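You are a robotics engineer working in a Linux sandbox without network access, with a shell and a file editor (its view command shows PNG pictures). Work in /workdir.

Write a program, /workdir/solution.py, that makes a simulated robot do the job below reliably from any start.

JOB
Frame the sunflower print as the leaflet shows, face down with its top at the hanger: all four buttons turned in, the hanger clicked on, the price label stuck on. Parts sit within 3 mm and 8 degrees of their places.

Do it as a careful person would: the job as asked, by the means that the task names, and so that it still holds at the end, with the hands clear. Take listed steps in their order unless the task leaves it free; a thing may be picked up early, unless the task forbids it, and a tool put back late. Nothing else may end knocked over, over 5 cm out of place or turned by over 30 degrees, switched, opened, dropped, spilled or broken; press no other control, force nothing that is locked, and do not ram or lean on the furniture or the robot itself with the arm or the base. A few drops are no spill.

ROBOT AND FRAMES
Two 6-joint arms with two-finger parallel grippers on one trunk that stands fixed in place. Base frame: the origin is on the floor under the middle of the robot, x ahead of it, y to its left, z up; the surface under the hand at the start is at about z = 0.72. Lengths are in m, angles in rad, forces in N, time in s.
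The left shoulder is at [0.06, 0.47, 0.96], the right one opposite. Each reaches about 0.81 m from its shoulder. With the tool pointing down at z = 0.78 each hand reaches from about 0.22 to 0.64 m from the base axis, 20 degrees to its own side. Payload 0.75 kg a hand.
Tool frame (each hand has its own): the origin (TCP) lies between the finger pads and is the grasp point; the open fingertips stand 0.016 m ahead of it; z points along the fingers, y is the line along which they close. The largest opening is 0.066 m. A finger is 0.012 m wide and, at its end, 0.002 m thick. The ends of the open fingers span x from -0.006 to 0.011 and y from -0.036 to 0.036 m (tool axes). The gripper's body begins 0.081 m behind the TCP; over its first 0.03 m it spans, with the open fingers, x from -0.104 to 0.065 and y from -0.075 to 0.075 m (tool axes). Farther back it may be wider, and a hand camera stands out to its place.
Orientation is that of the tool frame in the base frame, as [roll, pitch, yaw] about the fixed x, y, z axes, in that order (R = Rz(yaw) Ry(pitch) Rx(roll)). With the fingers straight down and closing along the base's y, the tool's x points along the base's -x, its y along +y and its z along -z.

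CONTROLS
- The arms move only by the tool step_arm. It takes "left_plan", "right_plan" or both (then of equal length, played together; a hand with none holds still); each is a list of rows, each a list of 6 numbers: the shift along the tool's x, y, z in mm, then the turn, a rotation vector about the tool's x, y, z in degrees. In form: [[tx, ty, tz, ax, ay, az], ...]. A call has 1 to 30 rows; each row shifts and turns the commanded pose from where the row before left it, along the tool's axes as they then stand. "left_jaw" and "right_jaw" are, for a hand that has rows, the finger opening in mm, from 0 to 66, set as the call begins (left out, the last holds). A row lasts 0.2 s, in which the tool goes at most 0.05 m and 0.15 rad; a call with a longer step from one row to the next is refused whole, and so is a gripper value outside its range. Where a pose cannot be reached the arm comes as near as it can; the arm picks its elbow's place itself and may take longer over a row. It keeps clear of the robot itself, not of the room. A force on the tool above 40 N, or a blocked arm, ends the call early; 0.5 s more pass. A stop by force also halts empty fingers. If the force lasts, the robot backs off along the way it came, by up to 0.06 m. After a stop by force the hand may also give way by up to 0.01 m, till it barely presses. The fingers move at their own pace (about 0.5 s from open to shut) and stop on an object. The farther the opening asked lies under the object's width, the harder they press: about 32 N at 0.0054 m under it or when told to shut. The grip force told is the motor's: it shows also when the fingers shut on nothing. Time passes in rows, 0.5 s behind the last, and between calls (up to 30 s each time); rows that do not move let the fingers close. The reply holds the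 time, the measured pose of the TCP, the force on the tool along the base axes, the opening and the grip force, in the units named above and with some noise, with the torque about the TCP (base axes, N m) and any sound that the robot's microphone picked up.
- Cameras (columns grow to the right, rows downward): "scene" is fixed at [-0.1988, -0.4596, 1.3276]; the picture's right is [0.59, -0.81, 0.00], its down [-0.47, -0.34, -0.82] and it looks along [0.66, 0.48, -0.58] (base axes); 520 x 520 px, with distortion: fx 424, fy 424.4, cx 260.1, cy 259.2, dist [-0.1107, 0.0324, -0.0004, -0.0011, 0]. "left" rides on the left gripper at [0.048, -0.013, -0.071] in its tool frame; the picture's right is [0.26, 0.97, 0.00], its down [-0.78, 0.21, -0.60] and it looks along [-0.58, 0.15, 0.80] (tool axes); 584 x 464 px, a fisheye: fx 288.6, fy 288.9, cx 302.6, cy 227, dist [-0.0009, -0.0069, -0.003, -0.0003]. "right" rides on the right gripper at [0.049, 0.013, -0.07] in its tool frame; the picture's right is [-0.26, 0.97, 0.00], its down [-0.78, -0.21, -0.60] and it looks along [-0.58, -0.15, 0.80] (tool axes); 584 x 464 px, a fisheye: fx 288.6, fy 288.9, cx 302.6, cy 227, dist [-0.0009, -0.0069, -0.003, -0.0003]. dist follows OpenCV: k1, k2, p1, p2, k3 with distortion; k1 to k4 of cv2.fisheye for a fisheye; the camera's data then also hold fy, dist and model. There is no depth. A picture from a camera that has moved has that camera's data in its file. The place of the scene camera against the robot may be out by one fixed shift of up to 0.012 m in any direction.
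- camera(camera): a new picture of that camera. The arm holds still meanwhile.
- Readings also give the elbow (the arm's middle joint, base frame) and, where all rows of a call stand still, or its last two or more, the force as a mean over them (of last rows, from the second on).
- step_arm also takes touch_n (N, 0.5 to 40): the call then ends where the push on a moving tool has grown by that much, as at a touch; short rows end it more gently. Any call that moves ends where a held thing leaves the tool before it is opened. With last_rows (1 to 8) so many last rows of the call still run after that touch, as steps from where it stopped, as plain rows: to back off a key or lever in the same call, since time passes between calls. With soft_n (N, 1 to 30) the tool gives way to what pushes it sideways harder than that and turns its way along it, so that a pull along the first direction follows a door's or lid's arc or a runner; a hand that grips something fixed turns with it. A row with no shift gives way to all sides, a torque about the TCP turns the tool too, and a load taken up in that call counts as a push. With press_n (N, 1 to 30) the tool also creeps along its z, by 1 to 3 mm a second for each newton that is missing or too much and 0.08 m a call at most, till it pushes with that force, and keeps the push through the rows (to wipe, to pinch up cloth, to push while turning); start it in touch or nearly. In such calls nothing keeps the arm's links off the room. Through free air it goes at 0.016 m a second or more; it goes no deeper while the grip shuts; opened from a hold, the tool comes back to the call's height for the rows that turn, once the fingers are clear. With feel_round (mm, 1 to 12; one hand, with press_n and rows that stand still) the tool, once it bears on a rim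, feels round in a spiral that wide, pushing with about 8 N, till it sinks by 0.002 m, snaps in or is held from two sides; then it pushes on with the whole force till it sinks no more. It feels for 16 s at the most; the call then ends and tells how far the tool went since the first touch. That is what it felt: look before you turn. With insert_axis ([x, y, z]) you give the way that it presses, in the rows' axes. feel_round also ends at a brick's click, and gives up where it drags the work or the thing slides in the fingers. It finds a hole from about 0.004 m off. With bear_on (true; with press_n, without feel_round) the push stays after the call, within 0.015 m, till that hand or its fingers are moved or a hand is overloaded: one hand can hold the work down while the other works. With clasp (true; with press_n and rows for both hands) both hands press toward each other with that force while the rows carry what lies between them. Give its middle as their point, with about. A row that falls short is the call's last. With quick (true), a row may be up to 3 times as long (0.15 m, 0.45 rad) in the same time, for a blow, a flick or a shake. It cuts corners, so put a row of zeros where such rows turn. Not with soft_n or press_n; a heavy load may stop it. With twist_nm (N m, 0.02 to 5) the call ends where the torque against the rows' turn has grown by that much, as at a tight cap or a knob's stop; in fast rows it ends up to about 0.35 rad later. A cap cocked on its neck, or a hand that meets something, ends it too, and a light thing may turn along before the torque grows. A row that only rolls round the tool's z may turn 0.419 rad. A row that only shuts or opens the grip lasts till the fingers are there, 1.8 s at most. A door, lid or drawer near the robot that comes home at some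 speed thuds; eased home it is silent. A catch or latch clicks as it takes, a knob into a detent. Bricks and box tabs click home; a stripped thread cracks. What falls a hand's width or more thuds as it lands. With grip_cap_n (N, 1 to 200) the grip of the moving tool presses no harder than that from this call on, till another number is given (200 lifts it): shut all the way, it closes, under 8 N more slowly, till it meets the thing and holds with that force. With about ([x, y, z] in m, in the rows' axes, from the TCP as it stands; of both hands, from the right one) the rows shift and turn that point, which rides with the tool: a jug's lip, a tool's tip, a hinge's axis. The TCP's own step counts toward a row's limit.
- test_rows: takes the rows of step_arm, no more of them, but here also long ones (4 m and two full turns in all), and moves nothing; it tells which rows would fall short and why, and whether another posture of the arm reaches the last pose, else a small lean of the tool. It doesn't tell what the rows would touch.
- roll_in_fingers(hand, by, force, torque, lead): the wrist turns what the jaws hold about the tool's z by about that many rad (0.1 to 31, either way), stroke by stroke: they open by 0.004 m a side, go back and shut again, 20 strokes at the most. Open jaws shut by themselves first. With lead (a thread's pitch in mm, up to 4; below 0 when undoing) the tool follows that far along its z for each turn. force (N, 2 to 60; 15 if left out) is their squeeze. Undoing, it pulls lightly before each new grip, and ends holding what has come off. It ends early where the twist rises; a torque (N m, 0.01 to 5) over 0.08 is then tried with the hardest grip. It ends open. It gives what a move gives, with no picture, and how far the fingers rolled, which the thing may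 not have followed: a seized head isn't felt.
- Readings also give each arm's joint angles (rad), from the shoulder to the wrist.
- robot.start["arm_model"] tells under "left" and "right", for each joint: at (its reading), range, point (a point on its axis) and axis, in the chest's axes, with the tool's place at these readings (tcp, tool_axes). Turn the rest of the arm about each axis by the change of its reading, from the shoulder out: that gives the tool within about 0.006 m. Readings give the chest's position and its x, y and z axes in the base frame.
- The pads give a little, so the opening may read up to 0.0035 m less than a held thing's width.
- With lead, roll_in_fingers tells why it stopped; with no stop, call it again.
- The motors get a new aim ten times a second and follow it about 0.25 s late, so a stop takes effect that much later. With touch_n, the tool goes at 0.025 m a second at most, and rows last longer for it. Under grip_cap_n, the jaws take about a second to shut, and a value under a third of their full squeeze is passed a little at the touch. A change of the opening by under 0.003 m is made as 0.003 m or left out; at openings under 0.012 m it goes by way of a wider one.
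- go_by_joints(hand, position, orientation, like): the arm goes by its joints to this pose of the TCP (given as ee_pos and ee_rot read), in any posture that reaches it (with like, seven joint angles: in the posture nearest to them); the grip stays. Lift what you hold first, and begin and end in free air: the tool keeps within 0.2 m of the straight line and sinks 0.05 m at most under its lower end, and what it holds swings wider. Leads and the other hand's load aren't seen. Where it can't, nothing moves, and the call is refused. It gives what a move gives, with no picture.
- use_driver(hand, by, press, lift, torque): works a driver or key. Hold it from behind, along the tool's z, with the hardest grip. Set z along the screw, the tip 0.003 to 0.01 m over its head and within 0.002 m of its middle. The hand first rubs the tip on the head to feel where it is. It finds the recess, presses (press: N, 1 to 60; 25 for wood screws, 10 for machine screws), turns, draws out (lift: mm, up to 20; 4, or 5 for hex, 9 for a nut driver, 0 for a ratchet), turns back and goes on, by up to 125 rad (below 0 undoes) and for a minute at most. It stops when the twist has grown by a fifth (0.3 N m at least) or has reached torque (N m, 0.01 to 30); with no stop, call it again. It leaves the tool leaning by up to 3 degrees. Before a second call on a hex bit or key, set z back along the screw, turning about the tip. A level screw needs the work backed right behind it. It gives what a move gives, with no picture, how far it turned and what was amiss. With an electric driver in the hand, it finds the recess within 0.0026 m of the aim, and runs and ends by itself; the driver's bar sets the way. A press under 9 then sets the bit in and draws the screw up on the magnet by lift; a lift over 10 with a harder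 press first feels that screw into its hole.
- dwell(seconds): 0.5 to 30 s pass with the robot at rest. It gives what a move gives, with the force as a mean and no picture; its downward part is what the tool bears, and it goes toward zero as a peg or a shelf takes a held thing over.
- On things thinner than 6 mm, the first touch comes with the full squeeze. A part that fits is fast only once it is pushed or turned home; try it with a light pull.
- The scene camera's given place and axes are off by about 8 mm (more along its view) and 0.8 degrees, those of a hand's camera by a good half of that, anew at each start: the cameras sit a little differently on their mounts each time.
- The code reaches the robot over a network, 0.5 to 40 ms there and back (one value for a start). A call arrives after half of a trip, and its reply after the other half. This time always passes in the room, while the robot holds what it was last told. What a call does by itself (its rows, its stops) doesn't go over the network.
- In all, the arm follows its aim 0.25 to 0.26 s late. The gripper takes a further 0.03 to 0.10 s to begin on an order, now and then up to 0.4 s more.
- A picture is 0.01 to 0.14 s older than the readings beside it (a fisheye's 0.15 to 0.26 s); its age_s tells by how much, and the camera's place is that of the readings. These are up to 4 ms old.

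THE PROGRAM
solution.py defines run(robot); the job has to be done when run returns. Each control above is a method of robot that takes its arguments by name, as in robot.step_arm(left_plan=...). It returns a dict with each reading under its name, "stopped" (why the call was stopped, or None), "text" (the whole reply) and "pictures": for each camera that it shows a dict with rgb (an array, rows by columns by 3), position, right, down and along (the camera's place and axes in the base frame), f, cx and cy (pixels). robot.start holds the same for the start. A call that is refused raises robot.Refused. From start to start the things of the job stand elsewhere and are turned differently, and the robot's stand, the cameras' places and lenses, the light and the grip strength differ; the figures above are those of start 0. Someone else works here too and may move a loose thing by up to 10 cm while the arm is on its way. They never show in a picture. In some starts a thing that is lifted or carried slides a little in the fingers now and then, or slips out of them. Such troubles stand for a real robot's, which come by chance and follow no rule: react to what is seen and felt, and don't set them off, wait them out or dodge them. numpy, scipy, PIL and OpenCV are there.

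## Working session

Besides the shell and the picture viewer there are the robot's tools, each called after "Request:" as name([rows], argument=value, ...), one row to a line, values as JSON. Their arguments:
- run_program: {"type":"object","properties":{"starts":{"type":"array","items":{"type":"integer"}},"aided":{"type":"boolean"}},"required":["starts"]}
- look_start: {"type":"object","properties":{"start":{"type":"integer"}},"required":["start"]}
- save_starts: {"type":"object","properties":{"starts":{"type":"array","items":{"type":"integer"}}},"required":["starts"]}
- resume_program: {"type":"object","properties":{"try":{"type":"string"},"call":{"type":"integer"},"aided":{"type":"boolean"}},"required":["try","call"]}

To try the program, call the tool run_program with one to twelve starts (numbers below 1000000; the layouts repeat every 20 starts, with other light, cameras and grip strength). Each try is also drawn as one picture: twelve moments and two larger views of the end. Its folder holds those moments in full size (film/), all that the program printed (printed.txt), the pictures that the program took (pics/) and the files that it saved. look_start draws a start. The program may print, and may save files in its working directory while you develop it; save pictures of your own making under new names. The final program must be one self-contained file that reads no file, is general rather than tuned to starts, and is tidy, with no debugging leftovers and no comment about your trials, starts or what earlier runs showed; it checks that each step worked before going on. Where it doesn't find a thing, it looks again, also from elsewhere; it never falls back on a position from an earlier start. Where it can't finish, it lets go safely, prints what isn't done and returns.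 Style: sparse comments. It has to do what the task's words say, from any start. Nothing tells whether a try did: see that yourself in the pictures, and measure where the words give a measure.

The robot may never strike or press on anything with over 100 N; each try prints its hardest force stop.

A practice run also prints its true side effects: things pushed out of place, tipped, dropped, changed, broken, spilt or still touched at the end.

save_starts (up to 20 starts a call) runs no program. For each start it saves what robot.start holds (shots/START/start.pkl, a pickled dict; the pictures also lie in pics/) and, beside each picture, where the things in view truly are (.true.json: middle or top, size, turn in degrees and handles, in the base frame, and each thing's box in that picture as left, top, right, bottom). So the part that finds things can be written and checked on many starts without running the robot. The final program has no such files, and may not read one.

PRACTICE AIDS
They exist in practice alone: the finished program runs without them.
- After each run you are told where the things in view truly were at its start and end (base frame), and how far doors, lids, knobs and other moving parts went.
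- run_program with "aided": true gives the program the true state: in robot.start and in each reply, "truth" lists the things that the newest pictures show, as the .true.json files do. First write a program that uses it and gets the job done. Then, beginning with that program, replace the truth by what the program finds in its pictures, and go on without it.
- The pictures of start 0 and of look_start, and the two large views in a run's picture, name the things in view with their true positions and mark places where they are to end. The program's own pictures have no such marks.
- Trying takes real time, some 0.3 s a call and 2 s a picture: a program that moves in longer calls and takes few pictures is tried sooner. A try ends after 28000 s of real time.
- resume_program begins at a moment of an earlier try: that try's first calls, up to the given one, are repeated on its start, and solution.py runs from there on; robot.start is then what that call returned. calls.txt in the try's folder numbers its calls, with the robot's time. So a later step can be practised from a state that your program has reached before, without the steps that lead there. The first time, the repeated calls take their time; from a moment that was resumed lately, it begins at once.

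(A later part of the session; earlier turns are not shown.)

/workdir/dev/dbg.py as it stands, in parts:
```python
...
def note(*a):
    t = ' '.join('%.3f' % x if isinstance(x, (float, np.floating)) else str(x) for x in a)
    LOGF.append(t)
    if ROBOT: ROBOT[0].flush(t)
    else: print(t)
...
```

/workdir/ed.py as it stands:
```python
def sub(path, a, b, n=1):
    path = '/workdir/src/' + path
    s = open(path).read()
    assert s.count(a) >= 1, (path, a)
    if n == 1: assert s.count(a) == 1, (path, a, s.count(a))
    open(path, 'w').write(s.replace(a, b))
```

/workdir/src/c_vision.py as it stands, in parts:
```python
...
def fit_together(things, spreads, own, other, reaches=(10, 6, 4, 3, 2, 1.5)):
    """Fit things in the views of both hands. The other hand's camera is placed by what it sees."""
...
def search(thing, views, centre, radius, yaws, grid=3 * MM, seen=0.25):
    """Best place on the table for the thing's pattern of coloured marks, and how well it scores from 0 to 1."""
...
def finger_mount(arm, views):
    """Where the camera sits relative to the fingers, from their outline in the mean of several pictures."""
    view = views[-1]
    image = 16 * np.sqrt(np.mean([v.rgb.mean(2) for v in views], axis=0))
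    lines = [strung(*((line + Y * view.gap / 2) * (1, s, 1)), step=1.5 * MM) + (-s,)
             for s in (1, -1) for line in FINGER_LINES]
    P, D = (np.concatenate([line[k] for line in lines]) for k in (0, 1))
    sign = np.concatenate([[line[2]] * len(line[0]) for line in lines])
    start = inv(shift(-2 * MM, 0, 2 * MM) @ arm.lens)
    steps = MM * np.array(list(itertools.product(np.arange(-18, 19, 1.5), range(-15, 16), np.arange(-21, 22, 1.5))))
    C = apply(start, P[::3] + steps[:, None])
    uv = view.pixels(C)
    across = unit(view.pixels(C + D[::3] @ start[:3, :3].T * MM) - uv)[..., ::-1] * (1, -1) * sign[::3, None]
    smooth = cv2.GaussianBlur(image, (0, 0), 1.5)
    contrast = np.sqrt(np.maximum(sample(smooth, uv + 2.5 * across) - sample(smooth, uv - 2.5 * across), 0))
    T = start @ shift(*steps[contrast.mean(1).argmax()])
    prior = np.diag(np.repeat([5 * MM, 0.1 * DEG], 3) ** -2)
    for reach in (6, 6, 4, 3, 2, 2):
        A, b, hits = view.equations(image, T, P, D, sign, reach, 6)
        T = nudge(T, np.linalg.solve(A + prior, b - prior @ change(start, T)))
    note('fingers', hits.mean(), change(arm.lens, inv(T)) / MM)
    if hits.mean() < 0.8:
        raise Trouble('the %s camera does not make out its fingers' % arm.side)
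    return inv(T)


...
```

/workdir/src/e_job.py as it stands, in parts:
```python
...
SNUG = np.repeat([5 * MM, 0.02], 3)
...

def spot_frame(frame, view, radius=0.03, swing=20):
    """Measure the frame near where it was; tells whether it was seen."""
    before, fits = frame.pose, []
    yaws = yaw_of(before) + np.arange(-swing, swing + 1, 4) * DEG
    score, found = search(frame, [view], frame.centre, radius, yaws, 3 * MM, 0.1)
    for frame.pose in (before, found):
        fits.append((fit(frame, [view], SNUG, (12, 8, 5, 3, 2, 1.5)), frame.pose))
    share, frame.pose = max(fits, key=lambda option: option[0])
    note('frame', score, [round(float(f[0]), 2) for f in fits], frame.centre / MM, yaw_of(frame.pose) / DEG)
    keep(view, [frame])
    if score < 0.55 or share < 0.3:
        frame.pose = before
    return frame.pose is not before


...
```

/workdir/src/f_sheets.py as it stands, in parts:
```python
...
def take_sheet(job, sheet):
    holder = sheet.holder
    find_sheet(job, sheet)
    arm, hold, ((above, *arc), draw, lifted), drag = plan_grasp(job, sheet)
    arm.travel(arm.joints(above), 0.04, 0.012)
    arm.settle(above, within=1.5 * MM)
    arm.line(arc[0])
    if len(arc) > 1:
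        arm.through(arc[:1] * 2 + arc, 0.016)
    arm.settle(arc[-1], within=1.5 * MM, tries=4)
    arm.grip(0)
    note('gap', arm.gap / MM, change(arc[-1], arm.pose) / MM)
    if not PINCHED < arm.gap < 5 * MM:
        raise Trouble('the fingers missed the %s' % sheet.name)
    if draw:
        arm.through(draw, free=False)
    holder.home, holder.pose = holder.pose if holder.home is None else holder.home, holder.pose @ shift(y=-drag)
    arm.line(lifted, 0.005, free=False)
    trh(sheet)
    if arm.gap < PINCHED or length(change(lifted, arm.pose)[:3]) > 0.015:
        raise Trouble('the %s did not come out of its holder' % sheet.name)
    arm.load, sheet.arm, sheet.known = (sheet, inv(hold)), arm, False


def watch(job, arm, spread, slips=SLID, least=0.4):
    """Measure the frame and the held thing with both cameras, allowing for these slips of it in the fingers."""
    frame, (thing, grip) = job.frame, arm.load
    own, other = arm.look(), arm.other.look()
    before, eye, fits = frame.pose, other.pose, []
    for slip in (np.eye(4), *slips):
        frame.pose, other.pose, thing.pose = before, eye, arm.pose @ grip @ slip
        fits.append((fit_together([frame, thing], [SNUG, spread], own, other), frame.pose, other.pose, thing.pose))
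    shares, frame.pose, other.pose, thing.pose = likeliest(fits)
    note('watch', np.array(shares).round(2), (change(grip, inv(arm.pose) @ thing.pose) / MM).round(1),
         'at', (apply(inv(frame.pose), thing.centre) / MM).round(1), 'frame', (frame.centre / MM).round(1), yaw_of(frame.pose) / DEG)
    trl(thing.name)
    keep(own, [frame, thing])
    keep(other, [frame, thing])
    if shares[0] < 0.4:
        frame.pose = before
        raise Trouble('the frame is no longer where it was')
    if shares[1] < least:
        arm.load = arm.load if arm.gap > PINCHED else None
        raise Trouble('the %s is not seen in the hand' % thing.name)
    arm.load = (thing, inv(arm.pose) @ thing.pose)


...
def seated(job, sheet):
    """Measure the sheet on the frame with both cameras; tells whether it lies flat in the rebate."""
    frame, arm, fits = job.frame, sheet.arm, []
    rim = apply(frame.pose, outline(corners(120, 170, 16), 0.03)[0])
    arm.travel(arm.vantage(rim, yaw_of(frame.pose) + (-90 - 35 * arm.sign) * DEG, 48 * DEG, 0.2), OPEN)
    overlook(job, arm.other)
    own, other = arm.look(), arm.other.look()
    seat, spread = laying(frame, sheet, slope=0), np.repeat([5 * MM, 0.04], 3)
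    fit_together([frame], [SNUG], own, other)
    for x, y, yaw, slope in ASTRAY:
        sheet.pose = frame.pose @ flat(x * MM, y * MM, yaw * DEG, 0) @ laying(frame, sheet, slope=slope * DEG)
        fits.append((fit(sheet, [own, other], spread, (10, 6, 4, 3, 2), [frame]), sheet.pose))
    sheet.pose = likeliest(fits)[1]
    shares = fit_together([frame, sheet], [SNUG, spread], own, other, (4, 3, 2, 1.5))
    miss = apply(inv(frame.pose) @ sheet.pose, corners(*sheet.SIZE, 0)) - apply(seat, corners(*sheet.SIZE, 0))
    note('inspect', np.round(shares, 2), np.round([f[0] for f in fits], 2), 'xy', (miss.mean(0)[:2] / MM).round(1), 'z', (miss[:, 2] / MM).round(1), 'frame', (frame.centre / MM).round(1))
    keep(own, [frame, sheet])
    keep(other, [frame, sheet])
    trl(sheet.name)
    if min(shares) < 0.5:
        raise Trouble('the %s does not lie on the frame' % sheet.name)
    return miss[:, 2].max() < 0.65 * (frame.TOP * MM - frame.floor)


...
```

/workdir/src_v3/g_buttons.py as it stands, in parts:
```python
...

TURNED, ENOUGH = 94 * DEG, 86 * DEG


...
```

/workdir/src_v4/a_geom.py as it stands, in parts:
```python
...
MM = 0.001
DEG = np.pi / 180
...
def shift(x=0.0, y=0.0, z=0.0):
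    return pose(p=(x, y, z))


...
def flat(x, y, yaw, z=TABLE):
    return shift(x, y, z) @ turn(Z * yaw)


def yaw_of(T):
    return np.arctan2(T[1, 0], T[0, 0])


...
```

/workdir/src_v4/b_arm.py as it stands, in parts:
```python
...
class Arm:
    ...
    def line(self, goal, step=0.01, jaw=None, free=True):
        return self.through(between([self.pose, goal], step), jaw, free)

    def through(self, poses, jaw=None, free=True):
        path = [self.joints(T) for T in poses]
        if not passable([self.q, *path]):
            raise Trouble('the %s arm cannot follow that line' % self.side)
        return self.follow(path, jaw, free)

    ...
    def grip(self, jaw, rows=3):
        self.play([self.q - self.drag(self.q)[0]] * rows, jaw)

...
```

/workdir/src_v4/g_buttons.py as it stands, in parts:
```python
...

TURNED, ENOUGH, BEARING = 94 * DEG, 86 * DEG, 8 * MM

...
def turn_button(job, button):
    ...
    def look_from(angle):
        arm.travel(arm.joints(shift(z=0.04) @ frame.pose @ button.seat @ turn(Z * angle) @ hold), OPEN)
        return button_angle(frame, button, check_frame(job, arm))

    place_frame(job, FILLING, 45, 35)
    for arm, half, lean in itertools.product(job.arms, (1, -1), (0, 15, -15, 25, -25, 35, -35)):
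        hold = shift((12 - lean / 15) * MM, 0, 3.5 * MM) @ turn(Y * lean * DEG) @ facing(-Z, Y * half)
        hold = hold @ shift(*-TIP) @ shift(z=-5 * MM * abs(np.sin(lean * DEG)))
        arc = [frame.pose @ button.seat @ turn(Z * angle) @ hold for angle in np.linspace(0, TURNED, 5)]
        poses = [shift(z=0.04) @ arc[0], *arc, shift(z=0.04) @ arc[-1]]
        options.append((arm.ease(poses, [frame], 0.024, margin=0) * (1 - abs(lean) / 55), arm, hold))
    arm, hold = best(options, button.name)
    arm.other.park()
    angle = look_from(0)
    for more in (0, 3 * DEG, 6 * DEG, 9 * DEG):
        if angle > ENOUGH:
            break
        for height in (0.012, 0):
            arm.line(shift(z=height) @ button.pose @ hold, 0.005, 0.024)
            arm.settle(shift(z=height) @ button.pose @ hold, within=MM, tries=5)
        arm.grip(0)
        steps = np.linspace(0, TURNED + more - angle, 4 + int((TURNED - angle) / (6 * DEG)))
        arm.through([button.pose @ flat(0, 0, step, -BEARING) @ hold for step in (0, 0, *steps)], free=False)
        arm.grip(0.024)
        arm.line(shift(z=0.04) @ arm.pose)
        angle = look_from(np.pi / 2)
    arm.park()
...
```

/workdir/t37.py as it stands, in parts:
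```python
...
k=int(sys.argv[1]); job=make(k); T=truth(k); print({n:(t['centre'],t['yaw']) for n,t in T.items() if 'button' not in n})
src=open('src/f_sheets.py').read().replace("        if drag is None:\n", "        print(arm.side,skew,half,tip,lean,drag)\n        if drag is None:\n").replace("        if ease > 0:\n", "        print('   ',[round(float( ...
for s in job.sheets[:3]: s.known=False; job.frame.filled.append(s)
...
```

```bash
cd /workdir && python - <<'EOF'
from ed import sub
sub('c_vision.py', "if hits.mean() < 0.8:", "if hits.mean() < 0.6:")
sub('e_job.py', '''def spot_frame(frame, view, radius=0.03, swing=20):
    """Measure the frame near where it was; tells whether it was seen."""
    before, fits = frame.pose, []
    yaws = yaw_of(before) + np.arange(-swing, swing + 1, 4) * DEG
    score, found = search(frame, [view], frame.centre, radius, yaws, 3 * MM, 0.1)
''', '''def seek_frame(frame, view, radius, swing):
    yaws = yaw_of(frame.pose) + np.arange(-swing, swing + 1, 4) * DEG
    return search(frame, [view], frame.centre, radius, yaws, 3 * MM, 0.1)


def spot_frame(frame, view, radius=0.03, swing=20):
    """Measure the frame near where it was; tells whether it was seen."""
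    before, fits = frame.pose, []
    score, found = seek_frame(frame, view, radius, swing)
''')
sub('f_sheets.py', '''    for slip in (np.eye(4), *slips):
        frame.pose, other.pose, thing.pose = before, eye, arm.pose @ grip @ slip
''', '''    guesses = [(before, slip) for slip in (np.eye(4), *slips)] + [(seek_frame(frame, own, 0.11, 20)[1], np.eye(4))]
    for frame.pose, slip in guesses:
        other.pose, thing.pose = eye, arm.pose @ grip @ slip
''')
sub('f_sheets.py', "    if shares[0] < 0.4:\n", "    if shares[0] < 0.55:\n")
sub('f_sheets.py', '''    fit_together([frame], [SNUG], own, other)
''', '''    spot_frame(frame, own)
    fit_together([frame], [SNUG], own, other)
''')
sub('g_buttons.py', '''        arm.grip(0)
        steps = np.linspace(0, TURNED + more - angle, 4 + int((TURNED - angle) / (6 * DEG)))
        arm.through([button.pose @ flat(0, 0, step, -BEARING) @ hold for step in (0, 0, *steps)], free=False)
        arm.grip(0.024)
        arm.line(shift(z=0.04) @ arm.pose)
        angle = look_from(np.pi / 2)
''', '''        arm.grip(0)
        note('fin', arm.gap / MM)
        if arm.gap < 0.01:
            steps = np.linspace(0, TURNED + more - angle, 4 + int((TURNED - angle) / (6 * DEG)))
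            arm.through([button.pose @ flat(0, 0, step, -BEARING) @ hold for step in (0, 0, *steps)], free=False)
        else:
            hold = shift(z=2 * MM) @ hold
        arm.grip(max(AJAR, arm.gap + 4 * MM))
        arm.line(shift(z=0.04) @ arm.pose)
        angle = look_from(np.pi / 2)
''')
sub('g_buttons.py', "TURNED, ENOUGH, BEARING = 94 * DEG, 86 * DEG, 8 * MM", "TURNED, ENOUGH = 94 * DEG, 86 * DEG\nAJAR, BEARING = 19 * MM, 9 * MM")
sub('g_buttons.py', "[frame], 0.024, margin=0)", "[frame], AJAR, margin=0)")
sub('g_buttons.py', "0.005, 0.024)", "0.005, AJAR)")
EOF
./build.sh full; grep -B3 -A3 "inspect \[0.67" runs/06[25]*/notes.txt runs/07[36]*/notes.txt | cut -c1-200
```

```text
runs/076_start172/notes.txt-[132 285s] best frame 1.015
runs/076_start172/notes.txt-[135 296s]   moved window mat [0.423, 0.002, 0.745] -89.0 -> [0.411, 0.001, 0.739] -89.0 tilt 8
runs/076_start172/notes.txt-[136 298s]   moved window mat [0.411, 0.001, 0.739] -89.0 -> [0.4, 0.004, 0.729] -90.0 tilt 0
runs/076_start172/notes.txt:[140 306s] inspect [0.67 0.94] [0.62 0.63 0.94 0.94 0.94 0.63 0.6  0.21 0.24] xy [  0.5 -23.5] z [1.  1.2 1.7 1.5] frame [421.3   6.1 718.9]
runs/076_start172/notes.txt-[140 306s]   true in frame window mat [1. 0. 9.] 0.000 0 [0.727, 0.73] [0.4, 0.005, 0.728] -90.000
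runs/076_start172/notes.txt-[140 306s] dumped step6
runs/076_start172/notes.txt-[140 306s] dumped step7
```

Request:
run_program(starts=[172,181,186,187,190,191,193,196,197,199])

```text
start 172: the program ran to its end; ended at 1021 s after 513 calls; force stops 0; side effects: none; picture: runs/077_start172/film.png
truly, at the start (base frame, m): picture frame middle [0.444, 0.016, 0.728], turned -47.0 degrees; glass pane middle [0.43, 0.39, 0.802], turned -81.0 degrees; window mat middle [0.538, -0.258, 0.802], turned -101.0 degrees; sunflower print middle [0.586, 0.358, 0.802], turned -74.0 degrees; backing board middle [0.673, -0.203, 0.802], turned -65.0 degrees; price label middle [0.324, -0.27, 0.795], turned -100.0 degrees; picture hanger middle [0.344, 0.17, 0.725], turned -170.0 degrees; left turn button middle [0.404, 0.062, 0.741], turned to 0.0 degrees (shut 0.0, open 90.0); bottom turn button middle [0.493, 0.089, 0.741], turned to 0.0 degrees (shut 0.0, open 90.0); top turn button middle [0.416, -0.08, 0.741], turned to 0.0 degrees (shut 0.0, open 90.0); right turn button middle [0.483, -0.03, 0.741], turned to 0.0 degrees (shut 0.0, open 90.0); hanger block middle [0.34, 0.34, 0.729], turned -90.0 degrees; sheet holder middle [0.431, 0.391, 0.731], turned -81.0 degrees; label feeder middle [0.368, -0.278, 0.757], turned -100.0 degrees
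truly, at the end (base frame, m): picture frame middle [0.487, -0.007, 0.728], turned -90.0 degrees; backing board middle [0.487, -0.007, 0.733], turned -90.0 degrees; price label middle [0.488, -0.007, 0.735], turned -89.0 degrees; picture hanger middle [0.396, -0.007, 0.738], turned 90.0 degrees; label feeder middle [0.368, -0.278, 0.757], turned -100.0 degrees; hanger block middle [0.34, 0.34, 0.729], turned -90.0 degrees; sheet holder middle [0.431, 0.391, 0.731], turned -81.0 degrees; sheet holder middle [0.522, -0.265, 0.731], turned -95.0 degrees; sheet holder middle [0.588, 0.358, 0.731], turned -74.0 degrees; top turn button middle [0.412, -0.049, 0.741], turned to 90.0 degrees (shut 0.0, open 90.0); right turn button middle [0.475, -0.058, 0.741], turned to 90.0 degrees (shut 0.0, open 90.0)
truly, parts that move: left turn button turns from 0 (shut) to 90 (open) degrees: 0 at the start, 0 to 90 on the way, 90 at the end; bottom turn button turns from 0 (shut) to 90 (open) degrees: 0 at the start, 0 to 90 on the way, 90 at the end; top turn button turns from 0 (shut) to 90 (open) degrees: 0 at the start, 0 to 90 on the way, 90 at the end; right turn button turns from 0 (shut) to 90 (open) degrees: 0 at the start, 0 to 90 on the way, 90 at the end
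The print is framed.

start 181: the program ran to its end; ended at 987 s after 473 calls; force stops 0; side effects: none; picture: runs/077_start181/film.png
truly, at the start (base frame, m): picture frame middle [0.363, -0.024, 0.728], turned -47.0 degrees; glass pane middle [0.394, 0.352, 0.802], turned -73.0 degrees; window mat middle [0.442, -0.27, 0.802], turned -90.0 degrees; sunflower print middle [0.517, 0.416, 0.802], turned -87.0 degrees; backing board middle [0.527, -0.321, 0.802], turned -94.0 degrees; price label middle [0.26, -0.308, 0.795], turned -59.0 degrees; picture hanger middle [0.308, 0.223, 0.725], turned 50.0 degrees; left turn button middle [0.323, 0.022, 0.741], turned to 0.0 degrees (shut 0.0, open 90.0); bottom turn button middle [0.413, 0.049, 0.741], turned to 0.0 degrees (shut 0.0, open 90.0); right turn button middle [0.403, -0.07, 0.741], turned to 0.0 degrees (shut 0.0, open 90.0); sheet holder middle [0.44, -0.27, 0.731], turned -90.0 degrees; label feeder middle [0.299, -0.285, 0.757], turned -59.0 degrees; top turn button middle [0.336, -0.12, 0.741], turned to 0.0 degrees (shut 0.0, open 90.0); sheet holder middle [0.527, -0.321, 0.731], turned -94.0 degrees; hanger block middle [0.29, 0.34, 0.729], turned -90.0 degrees; sheet holder middle [0.395, 0.353, 0.731], turned -73.0 degrees
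truly, at the end (base frame, m): picture frame middle [0.486, -0.011, 0.728], turned -91.0 degrees; sunflower print middle [0.485, -0.011, 0.731], turned -91.0 degrees; backing board middle [0.486, -0.011, 0.733], turned -91.0 degrees; price label middle [0.485, -0.011, 0.735], turned -91.0 degrees; picture hanger middle [0.394, -0.01, 0.738], turned 89.0 degrees; label feeder middle [0.299, -0.285, 0.757], turned -59.0 degrees; hanger block middle [0.29, 0.34, 0.729], turned -90.0 degrees; sheet holder middle [0.394, 0.353, 0.731], turned -73.0 degrees; sheet holder middle [0.439, -0.27, 0.731], turned -90.0 degrees; sheet holder middle [0.519, 0.416, 0.731], turned -87.0 degrees; sheet holder middle [0.527, -0.321, 0.731], turned -94.0 degrees; top turn button middle [0.409, -0.052, 0.741], turned to 90.0 degrees (shut 0.0, open 90.0); right turn button middle [0.473, -0.062, 0.741], turned to 90.0 degrees (shut 0.0, open 90.0)
truly, parts that move: left turn button turns from 0 (shut) to 90 (open) degrees: 0 at the start, 0 to 90 on the way, 90 at the end; bottom turn button turns from 0 (shut) to 90 (open) degrees: 0 at the start, 0 to 90 on the way, 90 at the end; right turn button turns from 0 (shut) to 90 (open) degrees: 0 at the start, 0 to 90 on the way, 90 at the end; top turn button turns from 0 (shut) to 90 (open) degrees: 0 at the start, 0 to 90 on the way, 90 at the end
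The print is framed.

start 186: the program ran to its end; ended at 924 s after 412 calls; force stops 0; side effects: none; picture: runs/077_start186/film.png
truly, at the start (base frame, m): picture frame middle [0.445, -0.083, 0.728], turned -29.0 degrees; glass pane middle [0.371, 0.345, 0.802], turned -79.0 degrees; window mat middle [0.439, -0.308, 0.802], turned -93.0 degrees; sunflower print middle [0.579, 0.309, 0.802], turned -83.0 degrees; backing board middle [0.527, -0.297, 0.802], turned -91.0 degrees; price label middle [0.255, -0.284, 0.795], turned -92.0 degrees; picture hanger middle [0.394, 0.122, 0.725], turned -97.0 degrees; label feeder middle [0.3, -0.286, 0.757], turned -92.0 degrees; top turn button middle [0.449, -0.183, 0.741], turned to 0.0 degrees (shut 0.0, open 90.0); sheet holder middle [0.437, -0.308, 0.731], turned -93.0 degrees; left turn button middle [0.393, -0.051, 0.741], turned to 0.0 degrees (shut 0.0, open 90.0); right turn button middle [0.497, -0.114, 0.741], turned to 0.0 degrees (shut 0.0, open 90.0); sheet holder middle [0.527, -0.297, 0.731], turned -91.0 degrees; bottom turn button middle [0.469, 0.002, 0.741], turned to 0.0 degrees (shut 0.0, open 90.0); sheet holder middle [0.372, 0.345, 0.731], turned -79.0 degrees
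truly, at the end (base frame, m): picture frame middle [0.477, -0.006, 0.728], turned -91.0 degrees; backing board middle [0.477, -0.006, 0.733], turned -91.0 degrees; price label middle [0.476, -0.006, 0.735], turned -91.0 degrees; picture hanger middle [0.385, -0.006, 0.738], turned 89.0 degrees; label feeder middle [0.3, -0.286, 0.757], turned -92.0 degrees; sheet holder middle [0.371, 0.345, 0.731], turned -79.0 degrees; hanger block middle [0.29, 0.29, 0.729], turned -90.0 degrees; sheet holder middle [0.437, -0.308, 0.731], turned -94.0 degrees; sheet holder middle [0.526, -0.297, 0.731], turned -89.0 degrees; sheet holder middle [0.582, 0.309, 0.731], turned -83.0 degrees; top turn button middle [0.401, -0.048, 0.741], turned to 90.0 degrees (shut 0.0, open 90.0); right turn button middle [0.465, -0.057, 0.741], turned to 90.0 degrees (shut 0.0, open 90.0)
truly, parts that move: top turn button turns from 0 (shut) to 90 (open) degrees: 0 at the start, 0 to 90 on the way, 90 at the end; left turn button turns from 0 (shut) to 90 (open) degrees: 0 at the start, 0 to 90 on the way, 90 at the end; right turn button turns from 0 (shut) to 90 (open) degrees: 0 at the start, 0 to 90 on the way, 90 at the end; bottom turn button turns from 0 (shut) to 90 (open) degrees: 0 at the start, 0 to 90 on the way, 89.5 at the end
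The print is framed.

start 187: the program ran to its end; ended at 1046 s after 487 calls; force stops 0; side effects: none; picture: runs/077_start187/film.png
truly, at the start (base frame, m): picture frame middle [0.476, 0.002, 0.728], turned -82.0 degrees; glass pane middle [0.496, 0.304, 0.802], turned -83.0 degrees; window mat middle [0.516, -0.334, 0.802], turned -114.0 degrees; sunflower print middle [0.634, 0.315, 0.802], turned -107.0 degrees; backing board middle [0.732, -0.311, 0.802], turned -99.0 degrees; price label middle [0.31, -0.364, 0.795], turned -81.0 degrees; picture hanger middle [0.311, 0.279, 0.725], turned -180.0 degrees; label feeder middle [0.355, -0.357, 0.757], turned -81.0 degrees; top turn button middle [0.398, -0.061, 0.741], turned to 0.0 degrees (shut 0.0, open 90.0); left turn button middle [0.47, 0.062, 0.741], turned to 0.0 degrees (shut 0.0, open 90.0); hanger block middle [0.39, 0.24, 0.729], turned -90.0 degrees; sheet holder middle [0.515, -0.333, 0.731], turned -114.0 degrees; right turn button middle [0.482, -0.058, 0.741], turned to 0.0 degrees (shut 0.0, open 90.0); bottom turn button middle [0.558, 0.033, 0.741], turned to 0.0 degrees (shut 0.0, open 90.0)
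truly, at the end (base frame, m): picture frame middle [0.477, -0.006, 0.728], turned -90.0 degrees; sunflower print middle [0.476, -0.006, 0.731], turned -90.0 degrees; backing board middle [0.478, -0.006, 0.733], turned -90.0 degrees; price label middle [0.477, -0.006, 0.735], turned -90.0 degrees; picture hanger middle [0.385, -0.006, 0.738], turned 90.0 degrees; label feeder middle [0.355, -0.357, 0.757], turned -81.0 degrees; hanger block middle [0.39, 0.24, 0.729], turned -90.0 degrees; sheet holder middle [0.497, 0.304, 0.731], turned -83.0 degrees; sheet holder middle [0.515, -0.333, 0.731], turned -115.0 degrees; top turn button middle [0.402, -0.048, 0.741], turned to 90.0 degrees (shut 0.0, open 90.0); sheet holder middle [0.634, 0.316, 0.731], turned -107.0 degrees; right turn button middle [0.465, -0.056, 0.741], turned to 89.8 degrees (shut 0.0, open 90.0)
truly, parts that move: top turn button turns from 0 (shut) to 90 (open) degrees: 0 at the start, 0 to 90 on the way, 90 at the end; left turn button turns from 0 (shut) to 90 (open) degrees: 0 at the start, 0 to 90 on the way, 90 at the end; right turn button turns from 0 (shut) to 90 (open) degrees: 0 at the start, 0 to 89.8 on the way, 89.8 at the end; bottom turn button turns from 0 (shut) to 90 (open) degrees: 0 at the start, 0 to 90 on the way, 90 at the end
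The print is framed.

start 190: the program ran to its end; ended at 412 s after 159 calls; force stops 0; side effects: none; picture: runs/077_start190/film.png
truly, at the start (base frame, m): picture frame middle [0.447, -0.045, 0.728], turned -76.0 degrees; glass pane middle [0.445, 0.341, 0.802], turned -117.0 degrees; window mat middle [0.486, -0.365, 0.802], turned -77.0 degrees; sunflower print middle [0.619, 0.322, 0.802], turned -86.0 degrees; backing board middle [0.618, -0.326, 0.802], turned -67.0 degrees; price label middle [0.284, -0.335, 0.795], turned -74.0 degrees; picture hanger middle [0.283, 0.167, 0.725], turned 175.0 degrees; label feeder middle [0.327, -0.323, 0.757], turned -74.0 degrees; left turn button middle [0.435, 0.014, 0.741], turned to 0.0 degrees (shut 0.0, open 90.0); sheet holder middle [0.484, -0.366, 0.731], turned -77.0 degrees; top turn button middle [0.377, -0.116, 0.741], turned to 0.0 degrees (shut 0.0, open 90.0); right turn button middle [0.46, -0.105, 0.741], turned to 0.0 degrees (shut 0.0, open 90.0); hanger block middle [0.34, 0.29, 0.729], turned -90.0 degrees; bottom turn button middle [0.526, -0.005, 0.741], turned to 0.0 degrees (shut 0.0, open 90.0); sheet holder middle [0.618, -0.326, 0.731], turned -67.0 degrees
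truly, at the end (base frame, m): picture frame middle [0.4, -0.006, 0.728], turned -90.0 degrees; glass pane middle [0.501, 0.215, 0.733], turned -163.0 degrees; window mat middle [0.486, -0.365, 0.802], turned -77.0 degrees; sunflower print middle [0.619, 0.322, 0.802], turned -86.0 degrees; backing board middle [0.618, -0.326, 0.802], turned -67.0 degrees; price label middle [0.284, -0.335, 0.795], turned -74.0 degrees; picture hanger middle [0.283, 0.167, 0.725], turned 175.0 degrees; label feeder middle [0.327, -0.323, 0.757], turned -74.0 degrees; hanger block middle [0.34, 0.29, 0.729], turned -90.0 degrees; sheet holder middle [0.445, 0.34, 0.731], turned -125.0 degrees; sheet holder middle [0.484, -0.366, 0.731], turned -77.0 degrees; top turn button middle [0.314, -0.057, 0.741], turned to 0.0 degrees (shut 0.0, open 90.0); sheet holder middle [0.621, 0.322, 0.731], turned -86.0 degrees; left turn button middle [0.402, 0.055, 0.741], turned to 0.0 degrees (shut 0.0, open 90.0); right turn button middle [0.397, -0.066, 0.741], turned to 0.0 degrees (shut 0.0, open 90.0); sheet holder middle [0.618, -0.326, 0.731], turned -67.0 degrees
truly, parts that move: left turn button turns from 0 (shut) to 90 (open) degrees: 0 at the start, 0 to 0 on the way, 0 at the end; top turn button turns from 0 (shut) to 90 (open) degrees: 0 at the start, 0 to 0 on the way, 0 at the end; right turn button turns from 0 (shut) to 90 (open) degrees: 0 at the start, 0 to 0 on the way, 0 at the end; bottom turn button turns from 0 (shut) to 90 (open) degrees: 0 at the start, 0 to 0 on the way, 0 at the end
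Trying again, since the glass pane is not seen in the hand.
Trying again, since the glass pane was not found.
Trying again, since the glass pane was not found.
Stopped, since the glass pane was not found. Not done: laying in the glass pane, tidying up, laying in the window mat, laying in the sunflower print, laying in the backing board, turning in the bottom button, turning in the top button, turning in the right button, turning in the left button, clicking on the hanger, sticking on the label, the last check.

start 191: the program ran to its end; ended at 998 s after 485 calls; force stops 0; side effects: none; picture: runs/077_start191/film.png
truly, at the start (base frame, m): picture frame middle [0.402, -0.059, 0.728], turned -96.0 degrees; glass pane middle [0.466, 0.332, 0.802], turned -76.0 degrees; window mat middle [0.538, -0.273, 0.802], turned -103.0 degrees; sunflower print middle [0.564, 0.32, 0.802], turned -90.0 degrees; backing board middle [0.653, -0.287, 0.802], turned -70.0 degrees; price label middle [0.269, -0.266, 0.795], turned -93.0 degrees; picture hanger middle [0.381, 0.207, 0.725], turned 115.0 degrees; label feeder middle [0.314, -0.268, 0.757], turned -93.0 degrees; sheet holder middle [0.536, -0.272, 0.731], turned -103.0 degrees; right turn button middle [0.393, -0.119, 0.741], turned to 0.0 degrees (shut 0.0, open 90.0); left turn button middle [0.411, 0.001, 0.741], turned to 0.0 degrees (shut 0.0, open 90.0); sheet holder middle [0.653, -0.287, 0.731], turned -70.0 degrees; top turn button middle [0.311, -0.101, 0.741], turned to 0.0 degrees (shut 0.0, open 90.0); bottom turn button middle [0.489, -0.049, 0.741], turned to 0.0 degrees (shut 0.0, open 90.0); hanger block middle [0.34, 0.29, 0.729], turned -90.0 degrees; sheet holder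 middle [0.467, 0.332, 0.731], turned -76.0 degrees
truly, at the end (base frame, m): picture frame middle [0.475, -0.009, 0.728], turned -91.0 degrees; sunflower print middle [0.474, -0.009, 0.731], turned -91.0 degrees; backing board middle [0.475, -0.01, 0.733], turned -91.0 degrees; price label middle [0.475, -0.008, 0.735], turned -91.0 degrees; picture hanger middle [0.383, -0.008, 0.738], turned 89.0 degrees; label feeder middle [0.314, -0.268, 0.757], turned -93.0 degrees; hanger block middle [0.34, 0.29, 0.729], turned -90.0 degrees; sheet holder middle [0.465, 0.333, 0.731], turned -75.0 degrees; sheet holder middle [0.529, -0.272, 0.731], turned -99.0 degrees; sheet holder middle [0.565, 0.32, 0.731], turned -90.0 degrees; top turn button middle [0.398, -0.05, 0.741], turned to 90.0 degrees (shut 0.0, open 90.0); right turn button middle [0.462, -0.06, 0.741], turned to 90.0 degrees (shut 0.0, open 90.0); sheet holder middle [0.643, -0.291, 0.731], turned -70.0 degrees
truly, parts that move: right turn button turns from 0 (shut) to 90 (open) degrees: 0 at the start, 0 to 90 on the way, 90 at the end; left turn button turns from 0 (shut) to 90 (open) degrees: 0 at the start, 0 to 90 on the way, 90 at the end; top turn button turns from 0 (shut) to 90 (open) degrees: 0 at the start, 0 to 90 on the way, 90 at the end; bottom turn button turns from 0 (shut) to 90 (open) degrees: 0 at the start, 0 to 90 on the way, 90 at the end
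The print is framed.

start 193: the program ran to its end; ended at 1083 s after 556 calls; force stops 0; side effects: none; picture: runs/077_start193/film.png
truly, at the start (base frame, m): picture frame middle [0.389, -0.052, 0.728], turned -92.0 degrees; glass pane middle [0.464, 0.325, 0.802], turned -95.0 degrees; window mat middle [0.522, -0.262, 0.802], turned -108.0 degrees; sunflower print middle [0.587, 0.413, 0.802], turned -66.0 degrees; backing board middle [0.68, -0.269, 0.802], turned -79.0 degrees; price label middle [0.297, -0.309, 0.795], turned -60.0 degrees; picture hanger middle [0.408, 0.113, 0.725], turned -156.0 degrees; left turn button middle [0.393, 0.009, 0.741], turned to 0.0 degrees (shut 0.0, open 90.0); label feeder middle [0.337, -0.286, 0.757], turned -60.0 degrees; bottom turn button middle [0.475, -0.035, 0.741], turned to 0.0 degrees (shut 0.0, open 90.0); top turn button middle [0.301, -0.101, 0.741], turned to 0.0 degrees (shut 0.0, open 90.0); right turn button middle [0.385, -0.112, 0.741], turned to 0.0 degrees (shut 0.0, open 90.0); sheet holder middle [0.521, -0.261, 0.731], turned -108.0 degrees; hanger block middle [0.34, 0.34, 0.729], turned -90.0 degrees; sheet holder middle [0.466, 0.325, 0.731], turned -95.0 degrees; framing leaflet middle [0.725, 0.045, 0.853], turned -90.0 degrees
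truly, at the end (base frame, m): picture frame middle [0.478, -0.007, 0.728], turned -90.0 degrees; sunflower print middle [0.477, -0.007, 0.731], turned -90.0 degrees; backing board middle [0.478, -0.007, 0.733], turned -90.0 degrees; price label middle [0.478, -0.006, 0.735], turned -90.0 degrees; picture hanger middle [0.386, -0.008, 0.738], turned 90.0 degrees; label feeder middle [0.337, -0.286, 0.757], turned -60.0 degrees; hanger block middle [0.34, 0.34, 0.729], turned -90.0 degrees; sheet holder middle [0.465, 0.325, 0.731], turned -95.0 degrees; sheet holder middle [0.521, -0.261, 0.731], turned -109.0 degrees; sheet holder middle [0.588, 0.414, 0.731], turned -66.0 degrees; top turn button middle [0.402, -0.05, 0.741], turned to 90.0 degrees (shut 0.0, open 90.0); right turn button middle [0.466, -0.058, 0.741], turned to 90.0 degrees (shut 0.0, open 90.0)
truly, parts that move: left turn button turns from 0 (shut) to 90 (open) degrees: 0 at the start, 0 to 90 on the way, 90 at the end; bottom turn button turns from 0 (shut) to 90 (open) degrees: 0 at the start, 0 to 89.2 on the way, 89.2 at the end; top turn button turns from 0 (shut) to 90 (open) degrees: 0 at the start, 0 to 90 on the way, 90 at the end; right turn button turns from 0 (shut) to 90 (open) degrees: 0 at the start, 0 to 90 on the way, 90 at the end
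The print is framed.

start 196: the program ran to its end; ended at 1359 s after 692 calls; force stops 1, the hardest at 40 N; side effects: none; picture: runs/077_start196/film.png
truly, at the start (base frame, m): picture frame middle [0.399, -0.059, 0.728], turned -91.0 degrees; glass pane middle [0.465, 0.305, 0.802], turned -79.0 degrees; window mat middle [0.481, -0.313, 0.802], turned -97.0 degrees; sunflower print middle [0.579, 0.359, 0.802], turned -87.0 degrees; backing board middle [0.613, -0.28, 0.802], turned -55.0 degrees; price label middle [0.294, -0.341, 0.795], turned -66.0 degrees; picture hanger middle [0.383, 0.189, 0.725], turned 18.0 degrees; label feeder middle [0.335, -0.322, 0.757], turned -66.0 degrees; left turn button middle [0.401, 0.002, 0.741], turned to 0.0 degrees (shut 0.0, open 90.0); sheet holder middle [0.479, -0.313, 0.731], turned -97.0 degrees; bottom turn button middle [0.485, -0.039, 0.741], turned to 0.0 degrees (shut 0.0, open 90.0); top turn button middle [0.313, -0.11, 0.741], turned to 0.0 degrees (shut 0.0, open 90.0); right turn button middle [0.396, -0.119, 0.741], turned to 0.0 degrees (shut 0.0, open 90.0); hanger block middle [0.34, 0.29, 0.729], turned -90.0 degrees; sheet holder middle [0.467, 0.305, 0.731], turned -79.0 degrees; sheet holder middle [0.613, -0.28, 0.731], turned -55.0 degrees
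truly, at the end (base frame, m): picture frame middle [0.366, -0.023, 0.728], turned -83.0 degrees; sunflower print middle [0.366, -0.023, 0.731], turned -83.0 degrees; backing board middle [0.366, -0.023, 0.733], turned -83.0 degrees; price label middle [0.344, -0.028, 0.741], turned -13.0 degrees; picture hanger middle [0.275, -0.034, 0.738], turned 97.0 degrees; label feeder middle [0.334, -0.322, 0.757], turned -66.0 degrees; hanger block middle [0.34, 0.29, 0.729], turned -90.0 degrees; sheet holder middle [0.477, -0.313, 0.731], turned -97.0 degrees; sheet holder middle [0.467, 0.305, 0.731], turned -79.0 degrees; top turn button middle [0.296, -0.074, 0.741], turned to 90.0 degrees (shut 0.0, open 90.0); sheet holder middle [0.582, 0.359, 0.731], turned -87.0 degrees; right turn button middle [0.36, -0.075, 0.741], turned to 90.0 degrees (shut 0.0, open 90.0); sheet holder middle [0.609, -0.281, 0.731], turned -55.0 degrees; left turn button middle [0.372, 0.029, 0.741], turned to 88.8 degrees (shut 0.0, open 90.0)
truly, parts that move: left turn button turns from 0 (shut) to 90 (open) degrees: 0 at the start, 0 to 90 on the way, 88.8 at the end; bottom turn button turns from 0 (shut) to 90 (open) degrees: 0 at the start, 0 to 90 on the way, 87.3 at the end; top turn button turns from 0 (shut) to 90 (open) degrees: 0 at the start, 0 to 90 on the way, 90 at the end; right turn button turns from 0 (shut) to 90 (open) degrees: 0 at the start, 0 to 90 on the way, 90 at the end
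Trying again, since the label does not lie on the backing.
Trying again, since the frame is no longer where it was.
Trying again, since the label does not lie on the backing.
Stopped, since the label does not lie on the backing. Not done: sticking on the label, the last check.

start 197: the program ran to its end; ended at 1389 s after 712 calls; force stops 0; side effects: none; picture: runs/077_start197/film.png
truly, at the start (base frame, m): picture frame middle [0.445, -0.052, 0.728], turned -66.0 degrees; glass pane middle [0.446, 0.35, 0.802], turned -121.0 degrees; window mat middle [0.444, -0.316, 0.802], turned -61.0 degrees; sunflower print middle [0.565, 0.314, 0.802], turned -87.0 degrees; backing board middle [0.661, -0.25, 0.802], turned -117.0 degrees; price label middle [0.249, -0.332, 0.795], turned -90.0 degrees; picture hanger middle [0.399, 0.235, 0.725], turned 56.0 degrees; sheet holder middle [0.442, -0.317, 0.731], turned -61.0 degrees; label feeder middle [0.294, -0.332, 0.757], turned -90.0 degrees; left turn button middle [0.422, 0.004, 0.741], turned to 0.0 degrees (shut 0.0, open 90.0); top turn button middle [0.389, -0.135, 0.741], turned to 0.0 degrees (shut 0.0, open 90.0); right turn button middle [0.468, -0.108, 0.741], turned to 0.0 degrees (shut 0.0, open 90.0); hanger block middle [0.34, 0.29, 0.729], turned -90.0 degrees; bottom turn button middle [0.515, 0.002, 0.741], turned to 0.0 degrees (shut 0.0, open 90.0); sheet holder middle [0.661, -0.25, 0.731], turned -117.0 degrees; sheet holder middle [0.447, 0.349, 0.731], turned -121.0 degrees
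truly, at the end (base frame, m): picture frame middle [0.477, -0.006, 0.728], turned -90.0 degrees; sunflower print middle [0.476, -0.007, 0.731], turned -90.0 degrees; backing board middle [0.477, -0.007, 0.733], turned -90.0 degrees; price label middle [0.48, -0.008, 0.735], turned -90.0 degrees; picture hanger middle [0.385, -0.007, 0.738], turned 90.0 degrees; label feeder middle [0.293, -0.332, 0.757], turned -90.0 degrees; hanger block middle [0.34, 0.29, 0.729], turned -90.0 degrees; sheet holder middle [0.446, 0.35, 0.731], turned -122.0 degrees; sheet holder middle [0.442, -0.317, 0.731], turned -62.0 degrees; sheet holder middle [0.565, 0.315, 0.731], turned -88.0 degrees; top turn button middle [0.401, -0.049, 0.741], turned to 90.0 degrees (shut 0.0, open 90.0); right turn button middle [0.465, -0.057, 0.741], turned to 89.5 degrees (shut 0.0, open 90.0); sheet holder middle [0.638, -0.239, 0.731], turned -117.0 degrees
truly, parts that move: left turn button turns from 0 (shut) to 90 (open) degrees: 0 at the start, 0 to 90 on the way, 90 at the end; top turn button turns from 0 (shut) to 90 (open) degrees: 0 at the start, 0 to 90 on the way, 90 at the end; right turn button turns from 0 (shut) to 90 (open) degrees: 0 at the start, 0 to 89.5 on the way, 89.5 at the end; bottom turn button turns from 0 (shut) to 90 (open) degrees: 0 at the start, 0 to 90 on the way, 89 at the end
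Trying again, since the label is stuck on 3 mm and 1 degrees off.
Trying again, since the label is stuck on 3 mm and 1 degrees off.
Trying again, since the label is stuck on 4 mm and 1 degrees off.
Stopped, since the label is stuck on 4 mm and 1 degrees off. Not done: sticking on the label, the last check.

start 199: the program ran to its end; ended at 939 s after 420 calls; force stops 0; side effects: none; picture: runs/077_start199/film.png
truly, at the start (base frame, m): picture frame middle [0.454, -0.065, 0.728], turned -101.0 degrees; glass pane middle [0.437, 0.348, 0.802], turned -107.0 degrees; window mat middle [0.535, -0.314, 0.802], turned -99.0 degrees; sunflower print middle [0.557, 0.366, 0.802], turned -102.0 degrees; backing board middle [0.67, -0.32, 0.802], turned -128.0 degrees; price label middle [0.264, -0.357, 0.795], turned -92.0 degrees; picture hanger middle [0.375, 0.193, 0.725], turned -47.0 degrees; left turn button middle [0.468, -0.006, 0.741], turned to 0.0 degrees (shut 0.0, open 90.0); top turn button middle [0.359, -0.099, 0.741], turned to 0.0 degrees (shut 0.0, open 90.0); right turn button middle [0.44, -0.124, 0.741], turned to 0.0 degrees (shut 0.0, open 90.0); bottom turn button middle [0.542, -0.063, 0.741], turned to 0.0 degrees (shut 0.0, open 90.0); hanger block middle [0.34, 0.29, 0.729], turned -90.0 degrees; sheet holder middle [0.439, 0.347, 0.731], turned -107.0 degrees; framing leaflet middle [0.761, 0.088, 0.853], turned -86.0 degrees; sheet holder middle [0.559, 0.365, 0.731], turned -102.0 degrees
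truly, at the end (base frame, m): picture frame middle [0.469, -0.009, 0.728], turned -91.0 degrees; backing board middle [0.468, -0.008, 0.733], turned -91.0 degrees; price label middle [0.264, -0.357, 0.795], turned -92.0 degrees; picture hanger middle [0.229, 0.376, 0.725], turned -100.0 degrees; label feeder middle [0.31, -0.359, 0.757], turned -92.0 degrees; hanger block middle [0.34, 0.29, 0.729], turned -90.0 degrees; sheet holder middle [0.438, 0.348, 0.731], turned -107.0 degrees; sheet holder middle [0.534, -0.314, 0.731], turned -99.0 degrees; sheet holder middle [0.559, 0.365, 0.731], turned -102.0 degrees; top turn button middle [0.393, -0.05, 0.741], turned to 90.0 degrees (shut 0.0, open 90.0); right turn button middle [0.457, -0.06, 0.741], turned to 90.0 degrees (shut 0.0, open 90.0)
truly, parts that move: left turn button turns from 0 (shut) to 90 (open) degrees: 0 at the start, 0 to 90 on the way, 90 at the end; top turn button turns from 0 (shut) to 90 (open) degrees: 0 at the start, 0 to 90 on the way, 90 at the end; right turn button turns from 0 (shut) to 90 (open) degrees: 0 at the start, 0 to 90 on the way, 90 at the end; bottom turn button turns from 0 (shut) to 90 (open) degrees: 0 at the start, 0 to 90 on the way, 90 at the end
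Trying again, since the picture hanger is not seen in the hand.
Trying again, since the picture hanger is not seen in the hand.
Trying again, since the picture hanger is not seen in the hand.
Stopped, since the picture hanger is out of reach. Not done: clicking on the hanger, sticking on the label, the last check.
```

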